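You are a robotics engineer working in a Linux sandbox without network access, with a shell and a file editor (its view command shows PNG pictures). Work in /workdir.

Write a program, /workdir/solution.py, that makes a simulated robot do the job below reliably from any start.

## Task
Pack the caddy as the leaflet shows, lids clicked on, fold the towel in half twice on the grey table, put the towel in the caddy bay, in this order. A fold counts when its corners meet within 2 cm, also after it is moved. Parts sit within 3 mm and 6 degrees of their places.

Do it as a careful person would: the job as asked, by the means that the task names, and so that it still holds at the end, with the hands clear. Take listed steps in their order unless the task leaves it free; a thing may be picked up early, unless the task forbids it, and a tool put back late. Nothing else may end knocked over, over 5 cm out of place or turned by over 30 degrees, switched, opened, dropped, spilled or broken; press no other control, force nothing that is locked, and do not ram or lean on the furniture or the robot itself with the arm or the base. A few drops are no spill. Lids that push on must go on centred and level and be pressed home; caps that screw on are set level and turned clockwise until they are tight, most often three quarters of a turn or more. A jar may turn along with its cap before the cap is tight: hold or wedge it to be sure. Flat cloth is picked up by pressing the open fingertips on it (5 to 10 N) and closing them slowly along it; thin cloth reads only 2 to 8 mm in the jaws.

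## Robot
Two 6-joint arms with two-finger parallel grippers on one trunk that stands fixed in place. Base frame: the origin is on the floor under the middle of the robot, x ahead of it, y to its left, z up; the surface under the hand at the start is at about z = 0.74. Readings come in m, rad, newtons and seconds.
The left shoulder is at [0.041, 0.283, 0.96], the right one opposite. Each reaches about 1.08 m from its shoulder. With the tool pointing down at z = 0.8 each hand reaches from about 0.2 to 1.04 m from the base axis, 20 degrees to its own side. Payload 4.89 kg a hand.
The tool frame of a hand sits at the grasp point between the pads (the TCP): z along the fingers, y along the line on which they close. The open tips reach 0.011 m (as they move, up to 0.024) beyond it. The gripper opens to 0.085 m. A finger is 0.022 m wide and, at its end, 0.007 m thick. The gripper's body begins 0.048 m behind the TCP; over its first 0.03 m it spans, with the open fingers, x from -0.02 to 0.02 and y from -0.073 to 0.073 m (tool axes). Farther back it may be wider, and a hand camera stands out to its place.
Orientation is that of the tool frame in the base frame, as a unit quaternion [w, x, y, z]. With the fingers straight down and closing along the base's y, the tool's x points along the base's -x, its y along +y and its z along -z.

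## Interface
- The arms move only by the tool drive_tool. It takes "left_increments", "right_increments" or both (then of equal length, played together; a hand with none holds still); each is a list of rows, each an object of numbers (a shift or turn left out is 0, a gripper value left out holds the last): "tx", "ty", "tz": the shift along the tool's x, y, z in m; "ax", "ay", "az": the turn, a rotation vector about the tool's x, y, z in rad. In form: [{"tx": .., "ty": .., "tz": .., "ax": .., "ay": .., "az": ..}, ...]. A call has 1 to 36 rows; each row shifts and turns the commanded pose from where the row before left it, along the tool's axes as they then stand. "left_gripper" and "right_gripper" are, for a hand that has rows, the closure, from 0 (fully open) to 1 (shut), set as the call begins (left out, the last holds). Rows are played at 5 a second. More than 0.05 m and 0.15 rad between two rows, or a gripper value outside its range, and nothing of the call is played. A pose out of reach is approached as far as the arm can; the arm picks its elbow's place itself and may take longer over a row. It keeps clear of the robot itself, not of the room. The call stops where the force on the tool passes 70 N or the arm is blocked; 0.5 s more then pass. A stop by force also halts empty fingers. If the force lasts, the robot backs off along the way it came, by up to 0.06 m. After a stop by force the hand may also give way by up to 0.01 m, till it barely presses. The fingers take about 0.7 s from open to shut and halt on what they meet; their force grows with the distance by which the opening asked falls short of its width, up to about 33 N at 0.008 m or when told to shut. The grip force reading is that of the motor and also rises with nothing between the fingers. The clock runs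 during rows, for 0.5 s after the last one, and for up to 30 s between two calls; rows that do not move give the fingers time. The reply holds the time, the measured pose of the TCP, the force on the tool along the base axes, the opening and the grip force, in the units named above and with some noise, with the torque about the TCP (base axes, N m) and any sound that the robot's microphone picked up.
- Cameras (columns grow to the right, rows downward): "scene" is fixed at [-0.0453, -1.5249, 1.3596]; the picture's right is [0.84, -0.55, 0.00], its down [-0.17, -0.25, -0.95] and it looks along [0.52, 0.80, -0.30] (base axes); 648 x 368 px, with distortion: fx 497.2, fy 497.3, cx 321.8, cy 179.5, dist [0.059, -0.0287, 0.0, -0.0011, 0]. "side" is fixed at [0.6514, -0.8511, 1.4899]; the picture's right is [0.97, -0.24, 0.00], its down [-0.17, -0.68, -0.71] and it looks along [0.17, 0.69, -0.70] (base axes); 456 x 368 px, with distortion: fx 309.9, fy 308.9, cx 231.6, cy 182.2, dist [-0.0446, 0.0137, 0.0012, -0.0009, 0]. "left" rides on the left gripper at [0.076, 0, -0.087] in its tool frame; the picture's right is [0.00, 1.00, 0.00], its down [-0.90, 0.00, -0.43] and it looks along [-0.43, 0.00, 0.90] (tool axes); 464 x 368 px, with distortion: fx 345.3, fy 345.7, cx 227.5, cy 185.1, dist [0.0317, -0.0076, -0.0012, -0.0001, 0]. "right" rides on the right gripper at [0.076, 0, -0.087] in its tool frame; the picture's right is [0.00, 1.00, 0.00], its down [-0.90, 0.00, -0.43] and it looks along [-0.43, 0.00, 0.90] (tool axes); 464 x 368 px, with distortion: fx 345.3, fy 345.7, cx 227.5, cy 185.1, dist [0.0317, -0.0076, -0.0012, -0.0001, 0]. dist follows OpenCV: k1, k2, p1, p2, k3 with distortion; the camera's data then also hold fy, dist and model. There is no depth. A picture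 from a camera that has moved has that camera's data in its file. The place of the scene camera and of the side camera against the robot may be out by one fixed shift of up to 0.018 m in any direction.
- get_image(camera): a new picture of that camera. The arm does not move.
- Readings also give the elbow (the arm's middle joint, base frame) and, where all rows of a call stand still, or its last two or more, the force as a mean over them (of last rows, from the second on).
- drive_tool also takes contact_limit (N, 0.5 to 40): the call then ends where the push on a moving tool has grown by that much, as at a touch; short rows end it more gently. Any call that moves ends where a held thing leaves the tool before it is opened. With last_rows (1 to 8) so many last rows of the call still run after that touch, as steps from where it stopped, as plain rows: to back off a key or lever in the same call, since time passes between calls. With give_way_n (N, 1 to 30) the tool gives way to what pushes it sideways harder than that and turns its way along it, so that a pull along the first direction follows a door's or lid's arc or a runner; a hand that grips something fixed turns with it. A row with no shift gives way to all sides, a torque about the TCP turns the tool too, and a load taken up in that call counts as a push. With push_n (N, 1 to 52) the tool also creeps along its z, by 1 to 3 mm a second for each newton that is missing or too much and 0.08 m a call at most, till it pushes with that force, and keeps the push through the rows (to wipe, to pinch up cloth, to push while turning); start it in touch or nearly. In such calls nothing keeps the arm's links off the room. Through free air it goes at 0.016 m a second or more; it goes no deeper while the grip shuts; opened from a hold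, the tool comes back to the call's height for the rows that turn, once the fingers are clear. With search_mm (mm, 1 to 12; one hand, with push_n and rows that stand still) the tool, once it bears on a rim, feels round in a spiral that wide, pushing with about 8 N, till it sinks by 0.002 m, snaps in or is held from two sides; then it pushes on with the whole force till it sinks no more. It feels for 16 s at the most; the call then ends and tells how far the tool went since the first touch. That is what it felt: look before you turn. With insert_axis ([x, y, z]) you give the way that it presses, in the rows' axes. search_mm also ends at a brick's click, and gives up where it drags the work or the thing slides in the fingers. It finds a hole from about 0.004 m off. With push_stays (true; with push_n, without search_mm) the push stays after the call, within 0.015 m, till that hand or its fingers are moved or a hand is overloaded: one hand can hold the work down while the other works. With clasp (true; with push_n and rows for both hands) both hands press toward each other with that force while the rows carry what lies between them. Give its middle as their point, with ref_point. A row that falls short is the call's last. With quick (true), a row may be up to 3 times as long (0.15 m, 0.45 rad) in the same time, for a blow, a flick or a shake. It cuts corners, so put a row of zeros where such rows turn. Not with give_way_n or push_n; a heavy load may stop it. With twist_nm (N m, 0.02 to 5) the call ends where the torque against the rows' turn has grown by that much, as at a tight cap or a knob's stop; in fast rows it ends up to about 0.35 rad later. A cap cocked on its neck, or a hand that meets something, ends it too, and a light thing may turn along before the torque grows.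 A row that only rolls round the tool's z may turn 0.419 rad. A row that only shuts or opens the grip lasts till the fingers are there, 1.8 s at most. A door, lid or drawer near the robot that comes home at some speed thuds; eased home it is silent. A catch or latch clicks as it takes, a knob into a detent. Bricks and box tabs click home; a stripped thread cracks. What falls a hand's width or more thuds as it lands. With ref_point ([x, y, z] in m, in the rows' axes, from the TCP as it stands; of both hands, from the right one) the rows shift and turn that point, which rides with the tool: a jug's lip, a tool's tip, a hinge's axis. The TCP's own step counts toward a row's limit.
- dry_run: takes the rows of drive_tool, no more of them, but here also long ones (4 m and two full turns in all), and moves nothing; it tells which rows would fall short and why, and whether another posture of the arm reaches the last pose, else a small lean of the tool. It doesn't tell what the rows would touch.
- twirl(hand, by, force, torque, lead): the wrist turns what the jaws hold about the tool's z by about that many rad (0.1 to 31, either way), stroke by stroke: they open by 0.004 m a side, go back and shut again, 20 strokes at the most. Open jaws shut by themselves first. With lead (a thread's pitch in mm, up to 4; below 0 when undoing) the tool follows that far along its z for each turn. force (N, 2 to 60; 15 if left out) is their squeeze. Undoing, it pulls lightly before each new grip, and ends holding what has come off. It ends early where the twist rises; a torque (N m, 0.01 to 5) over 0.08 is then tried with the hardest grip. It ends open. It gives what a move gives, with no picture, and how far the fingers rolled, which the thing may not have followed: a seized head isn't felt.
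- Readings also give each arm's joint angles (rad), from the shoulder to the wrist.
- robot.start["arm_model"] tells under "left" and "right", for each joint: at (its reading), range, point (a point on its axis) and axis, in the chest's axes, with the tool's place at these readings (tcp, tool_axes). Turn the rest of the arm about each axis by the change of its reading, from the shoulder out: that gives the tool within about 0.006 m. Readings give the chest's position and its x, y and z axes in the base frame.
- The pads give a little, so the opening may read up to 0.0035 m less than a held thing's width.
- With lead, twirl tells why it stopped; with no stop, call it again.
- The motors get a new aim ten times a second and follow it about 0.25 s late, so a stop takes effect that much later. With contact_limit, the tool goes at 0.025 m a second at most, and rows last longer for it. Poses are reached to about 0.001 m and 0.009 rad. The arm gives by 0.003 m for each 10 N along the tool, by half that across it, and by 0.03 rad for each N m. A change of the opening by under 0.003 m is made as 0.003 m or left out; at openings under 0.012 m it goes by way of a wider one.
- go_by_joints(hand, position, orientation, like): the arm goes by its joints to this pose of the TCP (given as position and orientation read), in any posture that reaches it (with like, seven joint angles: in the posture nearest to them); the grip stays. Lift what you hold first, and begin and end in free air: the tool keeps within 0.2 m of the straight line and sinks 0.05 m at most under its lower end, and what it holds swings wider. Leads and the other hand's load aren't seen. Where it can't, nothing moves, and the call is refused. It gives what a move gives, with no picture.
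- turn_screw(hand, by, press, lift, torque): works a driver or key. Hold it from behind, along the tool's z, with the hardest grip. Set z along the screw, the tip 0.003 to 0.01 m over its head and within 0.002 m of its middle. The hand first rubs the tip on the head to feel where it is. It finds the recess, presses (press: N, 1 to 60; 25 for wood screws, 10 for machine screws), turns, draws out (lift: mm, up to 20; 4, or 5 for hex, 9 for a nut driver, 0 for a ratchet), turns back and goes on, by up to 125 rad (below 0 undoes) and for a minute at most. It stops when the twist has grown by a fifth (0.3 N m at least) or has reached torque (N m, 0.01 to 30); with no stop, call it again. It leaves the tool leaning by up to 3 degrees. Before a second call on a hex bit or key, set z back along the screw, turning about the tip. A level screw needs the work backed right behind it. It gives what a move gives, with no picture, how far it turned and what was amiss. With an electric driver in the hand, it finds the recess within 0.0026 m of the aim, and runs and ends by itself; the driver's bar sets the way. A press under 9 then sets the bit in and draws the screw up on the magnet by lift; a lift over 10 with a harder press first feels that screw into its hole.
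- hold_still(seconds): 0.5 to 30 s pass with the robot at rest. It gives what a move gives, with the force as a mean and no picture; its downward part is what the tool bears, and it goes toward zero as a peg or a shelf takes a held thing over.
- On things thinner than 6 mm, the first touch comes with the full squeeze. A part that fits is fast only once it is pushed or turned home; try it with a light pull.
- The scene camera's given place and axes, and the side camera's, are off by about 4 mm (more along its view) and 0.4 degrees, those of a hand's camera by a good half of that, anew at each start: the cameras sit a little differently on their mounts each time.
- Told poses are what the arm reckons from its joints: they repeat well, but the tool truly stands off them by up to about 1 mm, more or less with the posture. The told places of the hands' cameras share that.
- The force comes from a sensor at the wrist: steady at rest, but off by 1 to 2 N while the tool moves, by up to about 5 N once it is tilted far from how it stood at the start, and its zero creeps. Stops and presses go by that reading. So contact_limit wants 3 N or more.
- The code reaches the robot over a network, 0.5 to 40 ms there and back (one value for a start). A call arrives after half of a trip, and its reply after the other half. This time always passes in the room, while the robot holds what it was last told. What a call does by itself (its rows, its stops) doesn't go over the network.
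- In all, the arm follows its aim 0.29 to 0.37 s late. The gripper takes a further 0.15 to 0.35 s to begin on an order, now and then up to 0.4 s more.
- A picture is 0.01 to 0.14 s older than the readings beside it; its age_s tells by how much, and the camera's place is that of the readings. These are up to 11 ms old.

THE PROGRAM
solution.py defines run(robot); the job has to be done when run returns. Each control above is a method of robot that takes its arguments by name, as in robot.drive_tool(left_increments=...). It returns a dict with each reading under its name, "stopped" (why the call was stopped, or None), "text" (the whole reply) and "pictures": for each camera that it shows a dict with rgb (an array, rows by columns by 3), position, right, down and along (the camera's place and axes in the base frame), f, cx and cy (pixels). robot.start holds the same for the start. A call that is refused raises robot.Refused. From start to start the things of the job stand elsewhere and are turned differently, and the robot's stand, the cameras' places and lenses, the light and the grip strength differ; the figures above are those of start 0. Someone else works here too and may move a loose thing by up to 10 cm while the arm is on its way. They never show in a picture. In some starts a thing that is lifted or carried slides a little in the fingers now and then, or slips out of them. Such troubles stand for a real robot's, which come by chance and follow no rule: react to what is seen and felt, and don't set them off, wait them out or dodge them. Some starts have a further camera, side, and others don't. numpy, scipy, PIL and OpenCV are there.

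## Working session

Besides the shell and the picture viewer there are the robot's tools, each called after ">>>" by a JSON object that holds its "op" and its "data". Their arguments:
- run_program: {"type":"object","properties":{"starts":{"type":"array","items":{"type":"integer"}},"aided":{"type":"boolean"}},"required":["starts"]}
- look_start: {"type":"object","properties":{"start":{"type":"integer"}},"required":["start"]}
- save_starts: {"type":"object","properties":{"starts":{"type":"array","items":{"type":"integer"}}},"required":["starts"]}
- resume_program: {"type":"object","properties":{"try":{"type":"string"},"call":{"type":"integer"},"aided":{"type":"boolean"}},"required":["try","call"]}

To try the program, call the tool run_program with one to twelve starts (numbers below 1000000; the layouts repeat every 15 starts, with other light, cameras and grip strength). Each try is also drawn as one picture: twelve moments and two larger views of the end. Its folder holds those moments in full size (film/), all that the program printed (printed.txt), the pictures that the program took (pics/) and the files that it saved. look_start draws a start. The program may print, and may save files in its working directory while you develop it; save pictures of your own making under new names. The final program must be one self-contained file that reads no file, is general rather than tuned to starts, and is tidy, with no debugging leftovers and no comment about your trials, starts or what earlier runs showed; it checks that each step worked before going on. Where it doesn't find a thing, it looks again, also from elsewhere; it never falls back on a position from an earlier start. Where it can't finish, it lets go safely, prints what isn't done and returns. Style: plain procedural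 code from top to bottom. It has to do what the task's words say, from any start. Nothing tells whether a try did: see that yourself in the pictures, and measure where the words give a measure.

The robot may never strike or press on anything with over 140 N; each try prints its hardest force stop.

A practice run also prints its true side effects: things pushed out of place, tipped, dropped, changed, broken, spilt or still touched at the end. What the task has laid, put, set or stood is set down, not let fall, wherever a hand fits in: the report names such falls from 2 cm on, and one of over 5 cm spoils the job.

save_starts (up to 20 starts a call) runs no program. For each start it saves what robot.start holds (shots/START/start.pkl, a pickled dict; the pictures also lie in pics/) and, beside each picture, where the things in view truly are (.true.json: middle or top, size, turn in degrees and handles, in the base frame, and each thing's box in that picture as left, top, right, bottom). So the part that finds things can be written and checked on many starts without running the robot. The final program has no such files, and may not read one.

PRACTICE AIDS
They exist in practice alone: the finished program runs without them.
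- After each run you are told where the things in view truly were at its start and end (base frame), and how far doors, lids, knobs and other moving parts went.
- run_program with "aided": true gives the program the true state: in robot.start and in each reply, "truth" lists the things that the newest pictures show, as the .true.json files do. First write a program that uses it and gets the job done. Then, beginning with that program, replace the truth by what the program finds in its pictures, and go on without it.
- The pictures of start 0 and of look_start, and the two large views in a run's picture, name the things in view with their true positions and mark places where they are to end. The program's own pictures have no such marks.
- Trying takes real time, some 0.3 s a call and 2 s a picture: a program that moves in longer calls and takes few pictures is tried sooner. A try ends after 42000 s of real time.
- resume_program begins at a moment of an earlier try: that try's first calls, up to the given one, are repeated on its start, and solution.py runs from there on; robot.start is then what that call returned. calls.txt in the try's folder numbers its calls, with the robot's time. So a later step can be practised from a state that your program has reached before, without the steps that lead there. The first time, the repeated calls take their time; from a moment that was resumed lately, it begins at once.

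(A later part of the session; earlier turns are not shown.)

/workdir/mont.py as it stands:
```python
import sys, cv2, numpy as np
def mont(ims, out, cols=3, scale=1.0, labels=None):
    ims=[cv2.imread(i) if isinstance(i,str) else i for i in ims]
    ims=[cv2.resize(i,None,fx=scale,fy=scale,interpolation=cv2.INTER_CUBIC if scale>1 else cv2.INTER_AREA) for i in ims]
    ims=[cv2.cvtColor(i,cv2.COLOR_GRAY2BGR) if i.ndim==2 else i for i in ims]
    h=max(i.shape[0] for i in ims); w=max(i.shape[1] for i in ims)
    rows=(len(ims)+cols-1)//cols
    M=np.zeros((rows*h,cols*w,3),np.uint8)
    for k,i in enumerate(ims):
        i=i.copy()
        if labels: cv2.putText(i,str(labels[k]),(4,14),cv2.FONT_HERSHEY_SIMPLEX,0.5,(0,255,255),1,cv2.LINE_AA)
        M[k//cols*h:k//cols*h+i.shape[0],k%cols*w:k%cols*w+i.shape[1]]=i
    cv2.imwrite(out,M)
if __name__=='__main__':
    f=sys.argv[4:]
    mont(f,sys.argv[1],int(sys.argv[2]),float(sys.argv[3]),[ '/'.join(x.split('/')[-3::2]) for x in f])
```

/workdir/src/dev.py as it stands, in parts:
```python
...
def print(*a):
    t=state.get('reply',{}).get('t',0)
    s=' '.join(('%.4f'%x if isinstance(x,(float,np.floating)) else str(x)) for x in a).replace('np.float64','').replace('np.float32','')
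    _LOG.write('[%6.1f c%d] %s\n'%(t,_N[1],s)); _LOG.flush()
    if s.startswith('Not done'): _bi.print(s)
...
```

>>> {"op": "run_program", "data": {"starts": [168,169,170,171,172,173,174,175,176,177,178,179], "aided": false}}

```text
start 168: the program ran to its end; ended at 880 s after 460 calls; force stops 0; side effects: none; picture: runs/048_start168/film.png
truly, at the start (base frame, m): training caddy middle [0.77, -0.474, 0.77], turned -87.0 degrees; caddy divider middle [0.965, -0.374, 0.782], turned -90.0 degrees; caddy divider middle [0.965, -0.41, 0.782], turned -90.0 degrees; caddy divider middle [0.965, -0.446, 0.782], turned -90.0 degrees; black stopwatch middle [0.973, -0.537, 0.75], turned 8.0 degrees; sports bottle middle [0.858, -0.23, 0.81], turned 112.0 degrees; sports bottle middle [1.034, 0.133, 0.81], turned 106.0 degrees; sports bottle middle [0.951, -0.067, 0.81], turned -102.0 degrees; sports bottle middle [0.956, -0.201, 0.81], turned -54.0 degrees; bottle lid middle [0.831, -0.035, 0.757], turned -54.0 degrees; bottle lid middle [0.725, -0.146, 0.757], turned -106.0 degrees; bottle lid middle [0.737, -0.227, 0.757], turned -169.0 degrees; bottle lid middle [0.691, -0.051, 0.757], turned -165.0 degrees; towel middle [0.816, 0.233, 0.756], its own corners [[0.888, 0.33, 0.744], [0.895, 0.172, 0.743], [0.808, 0.181, 0.785], [0.65, 0.316, 0.743]], 40% lying open; grey table top [0.945, -0.175, 0.74], turned -90.0 degrees; caddy bay top [0.735, -0.448, 0.744], turned -87.0 degrees
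truly, at the end (base frame, m): training caddy middle [0.769, -0.475, 0.77], turned -87.0 degrees; caddy divider middle [0.859, -0.375, 0.782], turned -87.0 degrees; caddy divider middle [0.862, -0.443, 0.782], turned -87.0 degrees; caddy divider middle [0.865, -0.511, 0.782], turned -87.0 degrees; black stopwatch middle [0.715, -0.613, 0.754], turned -87.0 degrees; sports bottle middle [0.856, -0.341, 0.814], turned 111.0 degrees; sports bottle middle [0.861, -0.409, 0.814], turned 82.0 degrees; sports bottle middle [0.864, -0.475, 0.814], turned -112.0 degrees; sports bottle middle [0.866, -0.546, 0.814], turned -56.0 degrees; bottle lid middle [0.856, -0.341, 0.889], turned -68.0 degrees; bottle lid middle [0.861, -0.409, 0.889], turned -83.0 degrees; bottle lid middle [0.864, -0.475, 0.889], turned -176.0 degrees; bottle lid middle [0.866, -0.546, 0.889], turned 178.0 degrees; towel middle [0.744, -0.446, 0.756], its own corners [[0.798, -0.555, 0.76], [0.799, -0.553, 0.753], [0.802, -0.55, 0.747], [0.795, -0.547, 0.767]], 26% lying open; grey table top [0.945, -0.175, 0.74], turned -90.0 degrees; caddy bay top [0.733, -0.449, 0.744], turned -87.0 degrees
Trying again: the black stopwatch slipped out of the fingers

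start 169: the program ran to its end; ended at 878 s after 466 calls; force stops 0; side effects: none; picture: runs/048_start169/film.png
truly, at the start (base frame, m): training caddy middle [0.77, -0.477, 0.77], turned -90.0 degrees; caddy divider middle [0.965, -0.424, 0.782], turned -90.0 degrees; caddy divider middle [0.965, -0.46, 0.782], turned -90.0 degrees; caddy divider middle [0.965, -0.496, 0.782], turned -90.0 degrees; black stopwatch middle [0.901, -0.753, 0.75], turned -17.0 degrees; sports bottle middle [0.914, -0.261, 0.81], turned -102.0 degrees; sports bottle middle [0.927, 0.035, 0.81], turned -37.0 degrees; sports bottle middle [1.006, -0.257, 0.81], turned 91.0 degrees; sports bottle middle [0.946, -0.064, 0.81], turned 97.0 degrees; bottle lid middle [0.69, -0.228, 0.757], turned 74.0 degrees; bottle lid middle [0.664, -0.039, 0.757], turned -147.0 degrees; bottle lid middle [0.849, -0.073, 0.757], turned -64.0 degrees; bottle lid middle [0.798, -0.2, 0.757], turned 117.0 degrees; towel middle [0.789, 0.164, 0.756], its own corners [[0.856, 0.259, 0.744], [0.876, 0.1, 0.743], [0.751, 0.115, 0.81], [0.619, 0.256, 0.743]], 42% lying open; grey table top [0.945, -0.225, 0.74], turned -90.0 degrees; caddy bay top [0.736, -0.449, 0.744], turned -90.0 degrees
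truly, at the end (base frame, m): training caddy middle [0.769, -0.476, 0.77], turned -90.0 degrees; caddy divider middle [0.864, -0.38, 0.782], turned -90.0 degrees; caddy divider middle [0.864, -0.448, 0.782], turned -89.0 degrees; caddy divider middle [0.865, -0.517, 0.782], turned -90.0 degrees; black stopwatch middle [0.711, -0.613, 0.754], turned -90.0 degrees; sports bottle middle [0.864, -0.346, 0.814], turned -104.0 degrees; sports bottle middle [0.864, -0.415, 0.814], turned -55.0 degrees; sports bottle middle [0.864, -0.484, 0.814], turned 90.0 degrees; sports bottle middle [0.865, -0.552, 0.814], turned 75.0 degrees; bottle lid middle [0.864, -0.346, 0.889], turned 71.0 degrees; bottle lid middle [0.864, -0.415, 0.89], turned -168.0 degrees; bottle lid middle [0.864, -0.484, 0.889], turned -76.0 degrees; bottle lid middle [0.865, -0.552, 0.889], turned 110.0 degrees; towel middle [0.745, -0.449, 0.757], its own corners [[0.799, -0.555, 0.76], [0.797, -0.552, 0.753], [0.8, -0.547, 0.747], [0.795, -0.561, 0.765]], 26% lying open; grey table top [0.945, -0.225, 0.74], turned -90.0 degrees; caddy bay top [0.735, -0.449, 0.744], turned -90.0 degrees
Trying again: the grey divider slipped out of the fingers
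Trying again: the orange bottle slipped out of the fingers

start 170: the program ran to its end; ended at 1223 s after 669 calls; force stops 0; side effects: none; picture: runs/048_start170/film.png
truly, at the start (base frame, m): training caddy middle [0.775, -0.338, 0.77], turned -90.0 degrees; caddy divider middle [0.965, -0.274, 0.782], turned -90.0 degrees; caddy divider middle [0.965, -0.31, 0.782], turned -90.0 degrees; caddy divider middle [0.965, -0.346, 0.782], turned -90.0 degrees; black stopwatch middle [0.81, -0.577, 0.75], turned 104.0 degrees; sports bottle middle [0.992, -0.093, 0.81], turned -69.0 degrees; sports bottle middle [0.966, 0.038, 0.81], turned -141.0 degrees; sports bottle middle [0.867, -0.088, 0.81], turned 94.0 degrees; sports bottle middle [0.706, -0.121, 0.81], turned 110.0 degrees; bottle lid middle [0.917, 0.169, 0.757], turned -11.0 degrees; bottle lid middle [0.67, 0.022, 0.757], turned 123.0 degrees; bottle lid middle [0.837, 0.047, 0.757], turned -20.0 degrees; bottle lid middle [0.78, -0.032, 0.757], turned 0.0 degrees; towel middle [0.795, 0.348, 0.756], its own corners [[0.863, 0.45, 0.744], [0.872, 0.287, 0.743], [0.744, 0.201, 0.743], [0.622, 0.431, 0.743]], 44% lying open; grey table top [0.945, -0.075, 0.74], turned -90.0 degrees; caddy bay top [0.741, -0.31, 0.744], turned -90.0 degrees
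truly, at the end (base frame, m): training caddy middle [0.775, -0.338, 0.77], turned -90.0 degrees; caddy divider middle [0.869, -0.242, 0.782], turned -90.0 degrees; caddy divider middle [0.87, -0.31, 0.782], turned -90.0 degrees; caddy divider middle [0.869, -0.378, 0.782], turned -90.0 degrees; black stopwatch middle [0.712, -0.475, 0.754], turned -90.0 degrees; sports bottle middle [0.869, -0.208, 0.814], turned -81.0 degrees; sports bottle middle [0.87, -0.276, 0.814], turned -162.0 degrees; sports bottle middle [0.87, -0.345, 0.814], turned 80.0 degrees; sports bottle middle [0.87, -0.413, 0.814], turned 95.0 degrees; bottle lid middle [0.869, -0.208, 0.889], turned -41.0 degrees; bottle lid middle [0.87, -0.276, 0.889], turned 96.0 degrees; bottle lid middle [0.87, -0.345, 0.889], turned -44.0 degrees; bottle lid middle [0.87, -0.413, 0.889], turned -20.0 degrees; towel middle [0.751, -0.301, 0.757], its own corners [[0.807, -0.41, 0.747], [0.787, -0.41, 0.765], [0.787, -0.4, 0.759], [0.8, -0.408, 0.756]], 26% lying open; grey table top [0.945, -0.075, 0.74], turned -90.0 degrees; caddy bay top [0.741, -0.31, 0.744], turned -90.0 degrees
Trying again: the towel's corners don't meet

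start 171: the program ran to its end; ended at 902 s after 476 calls; force stops 0; side effects: none; picture: runs/048_start171/film.png
truly, at the start (base frame, m): training caddy middle [0.772, -0.348, 0.77], turned -94.0 degrees; caddy divider middle [0.965, -0.274, 0.782], turned -90.0 degrees; caddy divider middle [0.965, -0.31, 0.782], turned -90.0 degrees; caddy divider middle [0.965, -0.346, 0.782], turned -90.0 degrees; black stopwatch middle [0.953, -0.59, 0.75], turned -3.0 degrees; sports bottle middle [1.012, 0.07, 0.81], turned -44.0 degrees; sports bottle middle [0.914, -0.092, 0.81], turned 47.0 degrees; sports bottle middle [0.979, -0.201, 0.81], turned 172.0 degrees; sports bottle middle [0.688, 0.011, 0.81], turned 40.0 degrees; bottle lid middle [0.724, 0.114, 0.757], turned -177.0 degrees; bottle lid middle [0.793, -0.117, 0.757], turned -37.0 degrees; bottle lid middle [0.775, -0.014, 0.757], turned 73.0 degrees; bottle lid middle [0.676, -0.087, 0.757], turned -128.0 degrees; towel middle [0.806, 0.329, 0.756], its own corners [[0.876, 0.424, 0.743], [0.89, 0.267, 0.742], [0.762, 0.206, 0.76], [0.639, 0.424, 0.743]], 43% lying open; grey table top [0.945, -0.075, 0.74], turned -90.0 degrees; caddy bay top [0.74, -0.318, 0.744], turned -94.0 degrees
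truly, at the end (base frame, m): training caddy middle [0.772, -0.347, 0.77], turned -94.0 degrees; caddy divider middle [0.872, -0.258, 0.782], turned -94.0 degrees; caddy divider middle [0.869, -0.326, 0.782], turned -94.0 degrees; caddy divider middle [0.864, -0.394, 0.782], turned -94.0 degrees; black stopwatch middle [0.702, -0.478, 0.754], turned -94.0 degrees; sports bottle middle [0.875, -0.224, 0.814], turned -75.0 degrees; sports bottle middle [0.872, -0.292, 0.814], turned 31.0 degrees; sports bottle middle [0.866, -0.362, 0.814], turned 163.0 degrees; sports bottle middle [0.861, -0.427, 0.814], turned 13.0 degrees; bottle lid middle [0.875, -0.224, 0.889], turned 150.0 degrees; bottle lid middle [0.872, -0.292, 0.889], turned -69.0 degrees; bottle lid middle [0.866, -0.362, 0.889], turned 48.0 degrees; bottle lid middle [0.861, -0.427, 0.889], turned -149.0 degrees; towel middle [0.751, -0.315, 0.756], its own corners [[0.792, -0.421, 0.768], [0.802, -0.424, 0.747], [0.8, -0.425, 0.753], [0.794, -0.423, 0.763]], 26% lying open; grey table top [0.945, -0.075, 0.74], turned -90.0 degrees; caddy bay top [0.74, -0.318, 0.744], turned -94.0 degrees

start 172: the program ran to its end; ended at 844 s after 473 calls; force stops 0; side effects: none; picture: runs/048_start172/film.png
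truly, at the start (base frame, m): training caddy middle [0.775, -0.388, 0.77], turned -90.0 degrees; caddy divider middle [0.965, -0.324, 0.782], turned -90.0 degrees; caddy divider middle [0.965, -0.36, 0.782], turned -90.0 degrees; caddy divider middle [0.965, -0.396, 0.782], turned -90.0 degrees; black stopwatch middle [0.98, -0.552, 0.75], turned 24.0 degrees; sports bottle middle [0.862, -0.067, 0.81], turned -95.0 degrees; sports bottle middle [0.851, 0.055, 0.81], turned 44.0 degrees; sports bottle middle [0.785, -0.167, 0.81], turned -14.0 degrees; sports bottle middle [1.007, -0.167, 0.81], turned -51.0 degrees; bottle lid middle [0.705, -0.159, 0.757], turned 174.0 degrees; bottle lid middle [0.972, -0.04, 0.757], turned 36.0 degrees; bottle lid middle [0.725, 0.085, 0.757], turned 111.0 degrees; bottle lid middle [0.721, -0.075, 0.757], turned -37.0 degrees; towel middle [0.804, 0.278, 0.756], its own corners [[0.889, 0.357, 0.743], [0.885, 0.195, 0.743], [0.785, 0.249, 0.786], [0.657, 0.398, 0.743]], 39% lying open; grey table top [0.945, -0.125, 0.74], turned -90.0 degrees; caddy bay top [0.741, -0.36, 0.744], turned -90.0 degrees
truly, at the end (base frame, m): training caddy middle [0.776, -0.39, 0.77], turned -90.0 degrees; caddy divider middle [0.871, -0.295, 0.782], turned -90.0 degrees; caddy divider middle [0.871, -0.363, 0.782], turned -90.0 degrees; caddy divider middle [0.87, -0.431, 0.782], turned -90.0 degrees; black stopwatch middle [0.716, -0.525, 0.754], turned -90.0 degrees; sports bottle middle [0.871, -0.262, 0.814], turned -109.0 degrees; sports bottle middle [0.871, -0.328, 0.814], turned 21.0 degrees; sports bottle middle [0.869, -0.398, 0.814], turned -25.0 degrees; sports bottle middle [0.87, -0.465, 0.814], turned -57.0 degrees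; bottle lid middle [0.871, -0.262, 0.889], turned 149.0 degrees; bottle lid middle [0.871, -0.328, 0.889], turned 17.0 degrees; bottle lid middle [0.869, -0.398, 0.889], turned 82.0 degrees; bottle lid middle [0.87, -0.465, 0.889], turned -54.0 degrees; towel middle [0.754, -0.363, 0.758], its own corners [[0.799, -0.476, 0.758], [0.797, -0.468, 0.752], [0.8, -0.469, 0.747], [0.801, -0.472, 0.768]], 26% lying open; grey table top [0.945, -0.125, 0.74], turned -90.0 degrees; caddy bay top [0.742, -0.362, 0.744], turned -90.0 degrees

start 173: the program ran to its end; ended at 914 s after 502 calls; force stops 0; side effects: none; picture: runs/048_start173/film.png
truly, at the start (base frame, m): training caddy middle [0.758, -0.419, 0.77], turned -94.0 degrees; caddy divider middle [0.965, -0.374, 0.782], turned -90.0 degrees; caddy divider middle [0.965, -0.41, 0.782], turned -90.0 degrees; caddy divider middle [0.965, -0.446, 0.782], turned -90.0 degrees; black stopwatch middle [0.969, -0.577, 0.75], turned -159.0 degrees; sports bottle middle [1.054, -0.116, 0.81], turned 69.0 degrees; sports bottle middle [0.78, -0.167, 0.81], turned 89.0 degrees; sports bottle middle [0.988, -0.225, 0.81], turned -112.0 degrees; sports bottle middle [0.814, 0.048, 0.81], turned -127.0 degrees; bottle lid middle [1.032, -0.007, 0.757], turned 54.0 degrees; bottle lid middle [0.912, -0.074, 0.757], turned 152.0 degrees; bottle lid middle [0.712, -0.088, 0.757], turned -63.0 degrees; bottle lid middle [0.657, -0.198, 0.757], turned 26.0 degrees; towel middle [0.79, 0.216, 0.757], its own corners [[0.853, 0.314, 0.743], [0.873, 0.16, 0.742], [0.771, 0.123, 0.783], [0.618, 0.298, 0.743]], 41% lying open; grey table top [0.945, -0.175, 0.74], turned -90.0 degrees; caddy bay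 top [0.726, -0.389, 0.744], turned -94.0 degrees
truly, at the end (base frame, m): training caddy middle [0.758, -0.419, 0.77], turned -94.0 degrees; caddy divider middle [0.859, -0.33, 0.782], turned -94.0 degrees; caddy divider middle [0.855, -0.398, 0.782], turned -94.0 degrees; caddy divider middle [0.851, -0.466, 0.782], turned -94.0 degrees; black stopwatch middle [0.689, -0.551, 0.754], turned -94.0 degrees; sports bottle middle [0.862, -0.297, 0.814], turned 54.0 degrees; sports bottle middle [0.857, -0.365, 0.814], turned 75.0 degrees; sports bottle middle [0.852, -0.431, 0.814], turned -113.0 degrees; sports bottle middle [0.847, -0.501, 0.814], turned -155.0 degrees; bottle lid middle [0.862, -0.297, 0.889], turned 34.0 degrees; bottle lid middle [0.857, -0.364, 0.889], turned 140.0 degrees; bottle lid middle [0.852, -0.431, 0.889], turned -83.0 degrees; bottle lid middle [0.847, -0.501, 0.889], turned -32.0 degrees; towel middle [0.735, -0.385, 0.757], its own corners [[0.774, -0.502, 0.764], [0.778, -0.496, 0.749], [0.775, -0.492, 0.754], [0.776, -0.491, 0.759]], 26% lying open; grey table top [0.945, -0.175, 0.74], turned -90.0 degrees; caddy bay top [0.726, -0.389, 0.744], turned -94.0 degrees

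start 174: the program ran to its end; ended at 803 s after 451 calls; force stops 0; side effects: none; picture: runs/048_start174/film.png
truly, at the start (base frame, m): training caddy middle [0.75, -0.524, 0.77], turned -89.0 degrees; caddy divider middle [0.965, -0.424, 0.782], turned -90.0 degrees; caddy divider middle [0.965, -0.46, 0.782], turned -90.0 degrees; caddy divider middle [0.965, -0.496, 0.782], turned -90.0 degrees; black stopwatch middle [0.886, -0.768, 0.75], turned 74.0 degrees; sports bottle middle [0.857, -0.064, 0.81], turned 41.0 degrees; sports bottle middle [0.923, -0.272, 0.81], turned -129.0 degrees; sports bottle middle [0.995, -0.119, 0.81], turned -101.0 degrees; sports bottle middle [1.016, 0.011, 0.81], turned -29.0 degrees; bottle lid middle [0.723, -0.012, 0.757], turned -169.0 degrees; bottle lid middle [0.73, -0.138, 0.757], turned 172.0 degrees; bottle lid middle [0.823, -0.276, 0.757], turned -6.0 degrees; bottle lid middle [0.652, -0.223, 0.757], turned -81.0 degrees; towel middle [0.788, 0.179, 0.757], its own corners [[0.855, 0.273, 0.744], [0.87, 0.116, 0.742], [0.766, 0.089, 0.79], [0.622, 0.268, 0.743]], 41% lying open; grey table top [0.945, -0.225, 0.74], turned -90.0 degrees; caddy bay top [0.716, -0.497, 0.744], turned -89.0 degrees
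truly, at the end (base frame, m): training caddy middle [0.75, -0.524, 0.77], turned -89.0 degrees; caddy divider middle [0.843, -0.428, 0.782], turned -89.0 degrees; caddy divider middle [0.845, -0.496, 0.782], turned -89.0 degrees; caddy divider middle [0.845, -0.564, 0.782], turned -89.0 degrees; black stopwatch middle [0.692, -0.662, 0.754], turned -89.0 degrees; sports bottle middle [0.844, -0.394, 0.814], turned 26.0 degrees; sports bottle middle [0.846, -0.463, 0.814], turned -129.0 degrees; sports bottle middle [0.846, -0.529, 0.814], turned -109.0 degrees; sports bottle middle [0.845, -0.598, 0.814], turned -47.0 degrees; bottle lid middle [0.844, -0.394, 0.889], turned 155.0 degrees; bottle lid middle [0.846, -0.463, 0.889], turned 161.0 degrees; bottle lid middle [0.846, -0.529, 0.889], turned 0.0 degrees; bottle lid middle [0.845, -0.598, 0.889], turned -86.0 degrees; towel middle [0.727, -0.495, 0.758], its own corners [[0.78, -0.607, 0.76], [0.772, -0.602, 0.753], [0.778, -0.596, 0.747], [0.778, -0.604, 0.767]], 26% lying open; caddy bay top [0.716, -0.497, 0.744], turned -89.0 degrees

start 175: the program ran to its end; ended at 861 s after 451 calls; force stops 0; side effects: none; picture: runs/048_start175/film.png
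truly, at the start (base frame, m): training caddy middle [0.764, -0.369, 0.77], turned -91.0 degrees; caddy divider middle [0.965, -0.274, 0.782], turned -90.0 degrees; caddy divider middle [0.965, -0.31, 0.782], turned -90.0 degrees; caddy divider middle [0.965, -0.346, 0.782], turned -90.0 degrees; black stopwatch middle [0.961, -0.438, 0.75], turned -22.0 degrees; sports bottle middle [0.864, -0.087, 0.81], turned 76.0 degrees; sports bottle middle [0.869, 0.178, 0.81], turned -94.0 degrees; sports bottle middle [1.033, 0.131, 0.81], turned 143.0 degrees; sports bottle middle [0.851, 0.008, 0.81], turned -10.0 degrees; bottle lid middle [0.733, -0.129, 0.757], turned 131.0 degrees; bottle lid middle [0.732, 0.019, 0.757], turned -66.0 degrees; bottle lid middle [0.952, -0.117, 0.757], turned -127.0 degrees; bottle lid middle [0.967, 0.042, 0.757], turned -169.0 degrees; towel middle [0.797, 0.349, 0.756], its own corners [[0.842, 0.454, 0.743], [0.896, 0.293, 0.743], [0.783, 0.316, 0.778], [0.61, 0.401, 0.743]], 42% lying open; grey table top [0.945, -0.075, 0.74], turned -90.0 degrees; caddy bay top [0.731, -0.341, 0.744], turned -91.0 degrees
truly, at the end (base frame, m): training caddy middle [0.762, -0.368, 0.77], turned -91.0 degrees; caddy divider middle [0.859, -0.275, 0.782], turned -92.0 degrees; caddy divider middle [0.858, -0.342, 0.782], turned -92.0 degrees; caddy divider middle [0.856, -0.41, 0.782], turned -92.0 degrees; black stopwatch middle [0.7, -0.503, 0.754], turned -91.0 degrees; sports bottle middle [0.86, -0.24, 0.814], turned 61.0 degrees; sports bottle middle [0.857, -0.309, 0.814], turned -123.0 degrees; sports bottle middle [0.857, -0.375, 0.814], turned 111.0 degrees; sports bottle middle [0.855, -0.446, 0.814], turned -31.0 degrees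; bottle lid middle [0.86, -0.24, 0.889], turned 117.0 degrees; bottle lid middle [0.857, -0.309, 0.889], turned -91.0 degrees; bottle lid middle [0.857, -0.375, 0.889], turned -131.0 degrees; bottle lid middle [0.855, -0.446, 0.889], turned 166.0 degrees; towel middle [0.738, -0.337, 0.758], its own corners [[0.782, -0.447, 0.759], [0.788, -0.439, 0.752], [0.789, -0.441, 0.747], [0.781, -0.452, 0.766]], 26% lying open; grey table top [0.945, -0.075, 0.74], turned -90.0 degrees; caddy bay top [0.729, -0.339, 0.744], turned -91.0 degrees

start 176: the program ran to its end; ended at 845 s after 455 calls; force stops 0; side effects: none; picture: runs/048_start176/film.png
truly, at the start (base frame, m): training caddy middle [0.778, -0.333, 0.77], turned -88.0 degrees; caddy divider middle [0.965, -0.224, 0.782], turned -90.0 degrees; caddy divider middle [0.965, -0.26, 0.782], turned -90.0 degrees; caddy divider middle [0.965, -0.296, 0.782], turned -90.0 degrees; black stopwatch middle [0.886, -0.586, 0.75], turned -71.0 degrees; sports bottle middle [0.977, -0.112, 0.81], turned -65.0 degrees; sports bottle middle [0.662, 0.051, 0.81], turned -147.0 degrees; sports bottle middle [0.831, 0.045, 0.81], turned -83.0 degrees; sports bottle middle [0.963, 0.119, 0.81], turned -25.0 degrees; bottle lid middle [0.842, 0.18, 0.757], turned 168.0 degrees; bottle lid middle [0.788, -0.094, 0.757], turned -141.0 degrees; bottle lid middle [0.693, 0.184, 0.757], turned -128.0 degrees; bottle lid middle [0.879, -0.054, 0.757], turned 169.0 degrees; towel middle [0.835, 0.397, 0.757], its own corners [[0.86, 0.486, 0.743], [0.942, 0.344, 0.746], [0.829, 0.284, 0.783], [0.651, 0.443, 0.743]], 40% lying open; grey table top [0.945, -0.025, 0.74], turned -90.0 degrees; caddy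 bay top [0.743, -0.307, 0.744], turned -88.0 degrees
truly, at the end (base frame, m): training caddy middle [0.774, -0.332, 0.77], turned -88.0 degrees; caddy divider middle [0.865, -0.233, 0.782], turned -88.0 degrees; caddy divider middle [0.867, -0.301, 0.782], turned -88.0 degrees; caddy divider middle [0.87, -0.369, 0.782], turned -88.0 degrees; black stopwatch middle [0.719, -0.471, 0.754], turned -88.0 degrees; sports bottle middle [0.864, -0.2, 0.814], turned -73.0 degrees; sports bottle middle [0.866, -0.267, 0.814], turned -174.0 degrees; sports bottle middle [0.868, -0.334, 0.814], turned -104.0 degrees; sports bottle middle [0.872, -0.404, 0.814], turned -45.0 degrees; bottle lid middle [0.864, -0.2, 0.889], turned 137.0 degrees; bottle lid middle [0.866, -0.267, 0.889], turned -153.0 degrees; bottle lid middle [0.868, -0.334, 0.889], turned -152.0 degrees; bottle lid middle [0.872, -0.404, 0.889], turned 156.0 degrees; towel middle [0.746, -0.299, 0.757], its own corners [[0.793, -0.4, 0.766], [0.806, -0.404, 0.747], [0.803, -0.408, 0.752], [0.778, -0.371, 0.757]], 26% lying open; grey table top [0.945, -0.025, 0.74], turned -90.0 degrees; caddy bay top [0.739, -0.306, 0.744], turned -88.0 degrees

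start 177: the program ran to its end; ended at 837 s after 448 calls; force stops 0; side effects: none; picture: runs/048_start177/film.png
truly, at the start (base frame, m): training caddy middle [0.761, -0.395, 0.77], turned -83.0 degrees; caddy divider middle [0.965, -0.224, 0.782], turned -90.0 degrees; caddy divider middle [0.965, -0.26, 0.782], turned -90.0 degrees; caddy divider middle [0.965, -0.296, 0.782], turned -90.0 degrees; black stopwatch middle [0.972, -0.38, 0.75], turned -154.0 degrees; sports bottle middle [0.725, -0.128, 0.81], turned -108.0 degrees; sports bottle middle [0.799, -0.015, 0.81], turned 115.0 degrees; sports bottle middle [1.038, -0.076, 0.81], turned 89.0 degrees; sports bottle middle [0.92, -0.005, 0.81], turned 98.0 degrees; bottle lid middle [0.878, 0.158, 0.757], turned -149.0 degrees; bottle lid middle [0.732, 0.134, 0.757], turned -67.0 degrees; bottle lid middle [0.675, -0.006, 0.757], turned -170.0 degrees; bottle lid middle [0.897, -0.099, 0.757], turned 44.0 degrees; towel middle [0.858, 0.318, 0.756], its own corners [[0.93, 0.416, 0.743], [0.938, 0.257, 0.743], [0.853, 0.263, 0.773], [0.692, 0.411, 0.743]], 41% lying open; grey table top [0.945, -0.025, 0.74], turned -90.0 degrees; caddy bay top [0.724, -0.372, 0.744], turned -83.0 degrees
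truly, at the end (base frame, m): training caddy middle [0.759, -0.392, 0.77], turned -83.0 degrees; caddy divider middle [0.842, -0.286, 0.782], turned -84.0 degrees; caddy divider middle [0.85, -0.354, 0.782], turned -84.0 degrees; caddy divider middle [0.858, -0.422, 0.782], turned -84.0 degrees; black stopwatch middle [0.715, -0.533, 0.754], turned -84.0 degrees; sports bottle middle [0.838, -0.253, 0.814], turned -114.0 degrees; sports bottle middle [0.844, -0.32, 0.814], turned 103.0 degrees; sports bottle middle [0.854, -0.389, 0.814], turned 81.0 degrees; sports bottle middle [0.861, -0.454, 0.814], turned 86.0 degrees; bottle lid middle [0.838, -0.253, 0.889], turned -173.0 degrees; bottle lid middle [0.844, -0.32, 0.889], turned -92.0 degrees; bottle lid middle [0.854, -0.389, 0.889], turned 173.0 degrees; bottle lid middle [0.861, -0.454, 0.889], turned 37.0 degrees; towel middle [0.732, -0.362, 0.756], its own corners [[0.789, -0.464, 0.759], [0.8, -0.466, 0.754], [0.797, -0.463, 0.747], [0.791, -0.456, 0.766]], 26% lying open; grey table top [0.945, -0.025, 0.74], turned -90.0 degrees; caddy bay top [0.722, -0.369, 0.744], turned -83.0 degrees

start 178: the program ran to its end; ended at 1008 s after 575 calls; force stops 0; side effects: none; picture: runs/048_start178/film.png
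truly, at the start (base frame, m): training caddy middle [0.767, -0.477, 0.77], turned -89.0 degrees; caddy divider middle [0.965, -0.424, 0.782], turned -90.0 degrees; caddy divider middle [0.965, -0.46, 0.782], turned -90.0 degrees; caddy divider middle [0.965, -0.496, 0.782], turned -90.0 degrees; black stopwatch middle [0.902, -0.708, 0.75], turned 11.0 degrees; sports bottle middle [0.904, -0.064, 0.81], turned 96.0 degrees; sports bottle middle [0.861, -0.235, 0.81], turned -55.0 degrees; sports bottle middle [0.701, -0.241, 0.81], turned 72.0 degrees; sports bottle middle [0.947, -0.193, 0.81], turned -88.0 degrees; bottle lid middle [0.777, -0.143, 0.757], turned 144.0 degrees; bottle lid middle [0.98, -0.276, 0.757], turned -65.0 degrees; bottle lid middle [0.669, -0.055, 0.757], turned -155.0 degrees; bottle lid middle [0.802, -0.037, 0.757], turned -94.0 degrees; towel middle [0.823, 0.186, 0.758], its own corners [[0.888, 0.278, 0.743], [0.902, 0.121, 0.743], [0.806, 0.122, 0.809], [0.656, 0.267, 0.743]], 39% lying open; grey table top [0.945, -0.225, 0.74], turned -90.0 degrees; caddy bay top [0.732, -0.45, 0.744], turned -89.0 degrees
truly, at the end (base frame, m): training caddy middle [0.765, -0.46, 0.77], turned -91.0 degrees; caddy divider middle [0.861, -0.366, 0.782], turned -91.0 degrees; caddy divider middle [0.86, -0.434, 0.782], turned -91.0 degrees; caddy divider middle [0.859, -0.501, 0.782], turned -91.0 degrees; black stopwatch middle [0.703, -0.595, 0.754], turned -91.0 degrees; sports bottle middle [0.86, -0.332, 0.814], turned 80.0 degrees; sports bottle middle [0.86, -0.4, 0.814], turned -60.0 degrees; sports bottle middle [0.859, -0.468, 0.814], turned 68.0 degrees; sports bottle middle [0.858, -0.535, 0.814], turned -95.0 degrees;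 bottle lid middle [0.86, -0.332, 0.889], turned 132.0 degrees; bottle lid middle [0.86, -0.4, 0.889], turned -76.0 degrees; bottle lid middle [0.859, -0.468, 0.889], turned -177.0 degrees; bottle lid middle [0.858, -0.535, 0.889], turned -112.0 degrees; towel middle [0.743, -0.426, 0.757], its own corners [[0.783, -0.534, 0.759], [0.791, -0.531, 0.753], [0.792, -0.535, 0.747], [0.789, -0.536, 0.765]], 25% lying open; grey table top [0.945, -0.225, 0.74], turned -90.0 degrees; caddy bay top [0.731, -0.432, 0.744], turned -91.0 degrees
Trying again: the stopwatch doesn't lie right in its pocket
Trying again: missed the black stopwatch
Trying again: the stopwatch doesn't go into its pocket

start 179: the program ran to its end; ended at 1085 s after 570 calls; force stops 0; side effects: none; picture: runs/048_start179/film.png
truly, at the start (base frame, m): training caddy middle [0.757, -0.336, 0.77], turned -88.0 degrees; caddy divider middle [0.965, -0.274, 0.782], turned -90.0 degrees; caddy divider middle [0.965, -0.31, 0.782], turned -90.0 degrees; caddy divider middle [0.965, -0.346, 0.782], turned -90.0 degrees; black stopwatch middle [0.973, -0.444, 0.75], turned 143.0 degrees; sports bottle middle [1.017, -0.046, 0.81], turned -141.0 degrees; sports bottle middle [0.729, -0.088, 0.81], turned -31.0 degrees; sports bottle middle [0.828, -0.101, 0.81], turned 156.0 degrees; sports bottle middle [0.698, 0.025, 0.81], turned 102.0 degrees; bottle lid middle [0.998, 0.133, 0.757], turned 96.0 degrees; bottle lid middle [0.965, -0.192, 0.757], turned 130.0 degrees; bottle lid middle [0.908, 0.124, 0.757], turned 125.0 degrees; bottle lid middle [0.823, 0.002, 0.757], turned -69.0 degrees; towel middle [0.798, 0.34, 0.756], its own corners [[0.865, 0.443, 0.743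], [0.878, 0.291, 0.742], [0.72, 0.183, 0.743], [0.653, 0.434, 0.743]], 41% lying open; grey table top [0.945, -0.075, 0.74], turned -90.0 degrees; caddy bay top [0.723, -0.31, 0.744], turned -88.0 degrees
truly, at the end (base frame, m): training caddy middle [0.758, -0.336, 0.77], turned -88.0 degrees; caddy divider middle [0.85, -0.238, 0.782], turned -88.0 degrees; caddy divider middle [0.852, -0.305, 0.782], turned -88.0 degrees; caddy divider middle [0.854, -0.373, 0.782], turned -88.0 degrees; black stopwatch middle [0.703, -0.473, 0.754], turned -88.0 degrees; sports bottle middle [0.848, -0.205, 0.814], turned -154.0 degrees; sports bottle middle [0.852, -0.271, 0.814], turned -45.0 degrees; sports bottle middle [0.853, -0.34, 0.814], turned 146.0 degrees; sports bottle middle [0.853, -0.406, 0.814], turned 85.0 degrees; bottle lid middle [0.848, -0.205, 0.889], turned 32.0 degrees; bottle lid middle [0.852, -0.271, 0.889], turned 126.0 degrees; bottle lid middle [0.853, -0.34, 0.889], turned 100.0 degrees; bottle lid middle [0.853, -0.406, 0.889], turned -88.0 degrees; towel middle [0.734, -0.306, 0.758], its own corners [[0.792, -0.409, 0.747], [0.778, -0.41, 0.763], [0.771, -0.413, 0.759], [0.786, -0.415, 0.754]], 25% lying open; grey table top [0.945, -0.075, 0.74], turned -90.0 degrees; caddy bay top [0.723, -0.31, 0.744], turned -88.0 degrees
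Trying again: the grey divider slipped out of the fingers
Trying again: the orange bottle slipped out of the fingers
Trying again: the red lid slipped out of the fingers
Trying again: the red lid isn't where it was seen
```

```bash
cd /workdir && cat > ev48.py <<'E'
import numpy as np
D={168:([[.859,-.375],[.862,-.443],[.865,-.511]],[.715,-.613],[[.856,-.341],[.861,-.409],[.864,-.475],[.866,-.546]],[[0.798,-0.555,0.76],[0.799,-0.553,0.753],[0.802,-0.55,0.747],[0.795,-0.547,0.767]]),
169:([[.864,-.38],[.864,-.448],[.865,-.517]],[.711,-.613],[[.864,-.346],[.864,-.415],[.864,-.484],[.865,-.552]],[[0.799,-0.555,0.76],[0.797,-0.552,0.753],[0.8,-0.547,0.747],[0.795,-0.561,0.765]]),
170:([[.869,-.242],[.87,-.31],[.869,-.378]],[.712,-.475],[[.869,-.208],[.87,-.276],[.87,-.345],[.87,-.413]],[[0.807,-0.41,0.747],[0.787,-0.41,0.765],[0.787,-0.4,0.759],[0.8,-0.408,0.756]]),
171:([[.872,-.258],[.869,-.326],[.864,-.394]],[.702,-.478],[[.875,-.224],[.872,-.292],[.866,-.362],[.861,-.427]],[[0.792,-0.421,0.768],[0.802,-0.424,0.747],[0.8,-0.425,0.753],[0.794,-0.423,0.763]]),
172:([[.871,-.295],[.871,-.363],[.87,-.431]],[.716,-.525],[[.871,-.262],[.871,-.328],[.869,-.398],[.87,-.465]],[[0.799,-0.476,0.758],[0.797,-0.468,0.752],[0.8,-0.469,0.747],[0.801,-0.472,0.768]]),
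173:([[.859,-.33],[.855,-.398],[.851,-.466]],[.689,-.551],[[.862,-.297],[.857,-.365],[.852,-.431],[.847,-.501]],[[0.774,-0.502,0.764],[0.778,-0.496,0.749],[0.775,-0.492,0.754],[0.776,-0.491,0.759]]),
174:([[.843,-.428],[.845,-.496],[.845,-.564]],[.692,-.662],[[.844,-.394],[.846,-.463],[.846,-.529],[.845,-.598]],[[0.78,-0.607,0.76],[0.772,-0.602,0.753],[0.778,-0.596,0.747],[0.778,-0.604,0.767]]),
175:([[.859,-.275],[.858,-.342],[.856,-.41]],[.7,-.503],[[.86,-.24],[.857,-.309],[.857,-.375],[.855,-.446]],[[0.782,-0.447,0.759],[0.788,-0.439,0.752],[0.789,-0.441,0.747],[0.781,-0.452,0.766]]),
176:([[.865,-.233],[.867,-.301],[.87,-.369]],[.719,-.471],[[.864,-.2],[.866,-.267],[.868,-.334],[.872,-.404]],[[0.793,-0.4,0.766],[0.806,-0.404,0.747],[0.803,-0.408,0.752],[0.778,-0.371,0.757]]),
177:([[.842,-.286],[.85,-.354],[.858,-.422]],[.715,-.533],[[.838,-.253],[.844,-.32],[.854,-.389],[.861,-.454]],[[0.789,-0.464,0.759],[0.8,-0.466,0.754],[0.797,-0.463,0.747],[0.791,-0.456,0.766]]),
178:([[.861,-.366],[.86,-.434],[.859,-.501]],[.703,-.595],[[.86,-.332],[.86,-.4],[.859,-.468],[.858,-.535]],[[0.783,-0.534,0.759],[0.791,-0.531,0.753],[0.792,-0.535,0.747],[0.789,-0.536,0.765]]),
179:([[.85,-.238],[.852,-.305],[.854,-.373]],[.703,-.473],[[.848,-.205],[.852,-.271],[.853,-.34],[.853,-.406]],[[0.792,-0.409,0.747],[0.778,-0.41,0.763],[0.771,-0.413,0.759],[0.786,-0.415,0.754]])}
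for s,(dv,w,b,c) in D.items():
    dv,w,b,c=map(np.array,(dv,w,b,c))
    v=dv[0]-dv[2]; v/=np.linalg.norm(v); u=np.array([v[1],-v[0]]); m=dv.mean(0)
    be=[np.linalg.norm(b[k]-m-(1.5-k)*.068*v)*1000 for k in range(4)]
    we=np.linalg.norm(w-(m+(-.0253-.1286)*u-.1635*v))*1000
    d=c[:,None]-c; o=c[np.argsort(c[:,2])]
    print(s,'bottles',np.round(be,1),'watch %.1f'%we,'corners xy %.1f  3d %.1f'%(1000*np.linalg.norm(d[...,:2],axis=-1).max(),1000*np.linalg.norm(d,axis=-1).max()),'layers-bottom',np.round(1000*(o[1:]-o[0])).astype(int).tolist())
E
python3 ev48.py; for s in 170 176 179; do echo $s; ls runs/048_start$s/pics/*.png | tail -22 | xargs -n1 basename | tr '\n' ' '; echo; done
python3 - <<'E'
import glob,cv2,sys
sys.path.insert(0,'/workdir')
from mont import mont
ims=[];lab=[]
for s in (170,176,179):
    f=sorted(glob.glob('/workdir/runs/048_start%d/pics/*_right.png'%s))[-7:]
    f=[f[0],f[1],f[3],f[4],f[6]]
    ims+=f; lab+=['%d %s'%(s,x.split('/')[-1]) for x in f]
mont(ims,'/workdir/v/e48.png',5,0.8,lab)
E
```

```text
168 bottles [1.5 0.5 2.  1.2] watch 0.5 corners xy 8.5  3d 21.4 layers-bottom [[-3, -3, 6], [-4, -5, 13], [-7, 3, 20]]
169 bottles [0.5 0.7 1.8 1.7] watch 0.6 corners xy 14.9  3d 23.3 layers-bottom [[-3, -5, 6], [-1, -8, 13], [-5, -14, 18]]
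170 bottles [0.3 0.7 1.2 1.2] watch 3.7 corners xy 22.4  3d 26.9 layers-bottom [[-7, 2, 9], [-20, 10, 12], [-20, 0, 18]]
171 bottles [0.7 1.7 2.1 1.6] watch 3.8 corners xy 10.4  3d 23.5 layers-bottom [[-2, -1, 6], [-8, 1, 16], [-10, 3, 21]]
172 bottles [1.1 1.  1.7 0.1] watch 0.6 corners xy 8.2  3d 21.2 layers-bottom [[-3, 1, 5], [-1, -7, 11], [1, -3, 21]]
173 bottles [1.3 0.9 1.4 2.3] watch 3.0 corners xy 11.2  3d 16.6 layers-bottom [[-3, 4, 5], [-2, 5, 10], [-4, -6, 15]]
174 bottles [1.2 2.4 1.5 0.8] watch 0.9 corners xy 11.2  3d 21.5 layers-bottom [[-6, -6, 6], [2, -11, 13], [0, -8, 20]]
175 bottles [0.4 1.6 1.3 1.7] watch 0.6 corners xy 14.8  3d 23.4 layers-bottom [[-1, 2, 5], [-7, -6, 12], [-8, -11, 19]]
176 bottles [1.  0.1 1.1 1.4] watch 1.1 corners xy 44.7  3d 44.9 layers-bottom [[-3, -4, 5], [-28, 33, 10], [-13, 4, 19]]
177 bottles [0.3 2.  1.2 1.6] watch 1.9 corners xy 13.5  3d 21.1 layers-bottom [[3, -3, 7], [-8, -1, 12], [-6, 7, 19]]
178 bottles [1.5 0.6 0.6 0.8] watch 0.7 corners xy 9.1  3d 18.3 layers-bottom [[-1, 4, 6], [-9, 1, 12], [-3, -1, 18]]
179 bottles [1.9 1.1 0.7 2.4] watch 0.3 corners xy 21.4  3d 24.5 layers-bottom [[-6, -6, 7], [-21, -4, 12], [-14, -1, 16]]
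170
558_right.png 560_right.png 577_right.png 582_left.png 595_right.png 598_right.png 613_right.png 615_right.png 630_left.png 632_right.png 637_right.png 647_left.png 648_right.png 654_left.png 655_right.png 660_right.png 673_right.png 689_right.png 706_right.png 718_right.png 723_right.png 728_right.png 
176
324_left.png 326_left.png 339_right.png 341_right.png 357_right.png 363_left.png 375_right.png 377_right.png 393_right.png 395_right.png 410_left.png 412_right.png 421_right.png 432_left.png 433_right.png 438_right.png 451_right.png 467_right.png 484_right.png 496_right.png 501_right.png 507_right.png 
179
450_left.png 463_right.png 465_right.png 482_right.png 487_left.png 500_right.png 502_right.png 518_right.png 520_right.png 534_left.png 536_right.png 542_right.png 547_right.png 558_left.png 559_right.png 564_right.png 578_right.png 586_right.png 604_right.png 615_right.png 620_right.png 626_right.png 
```

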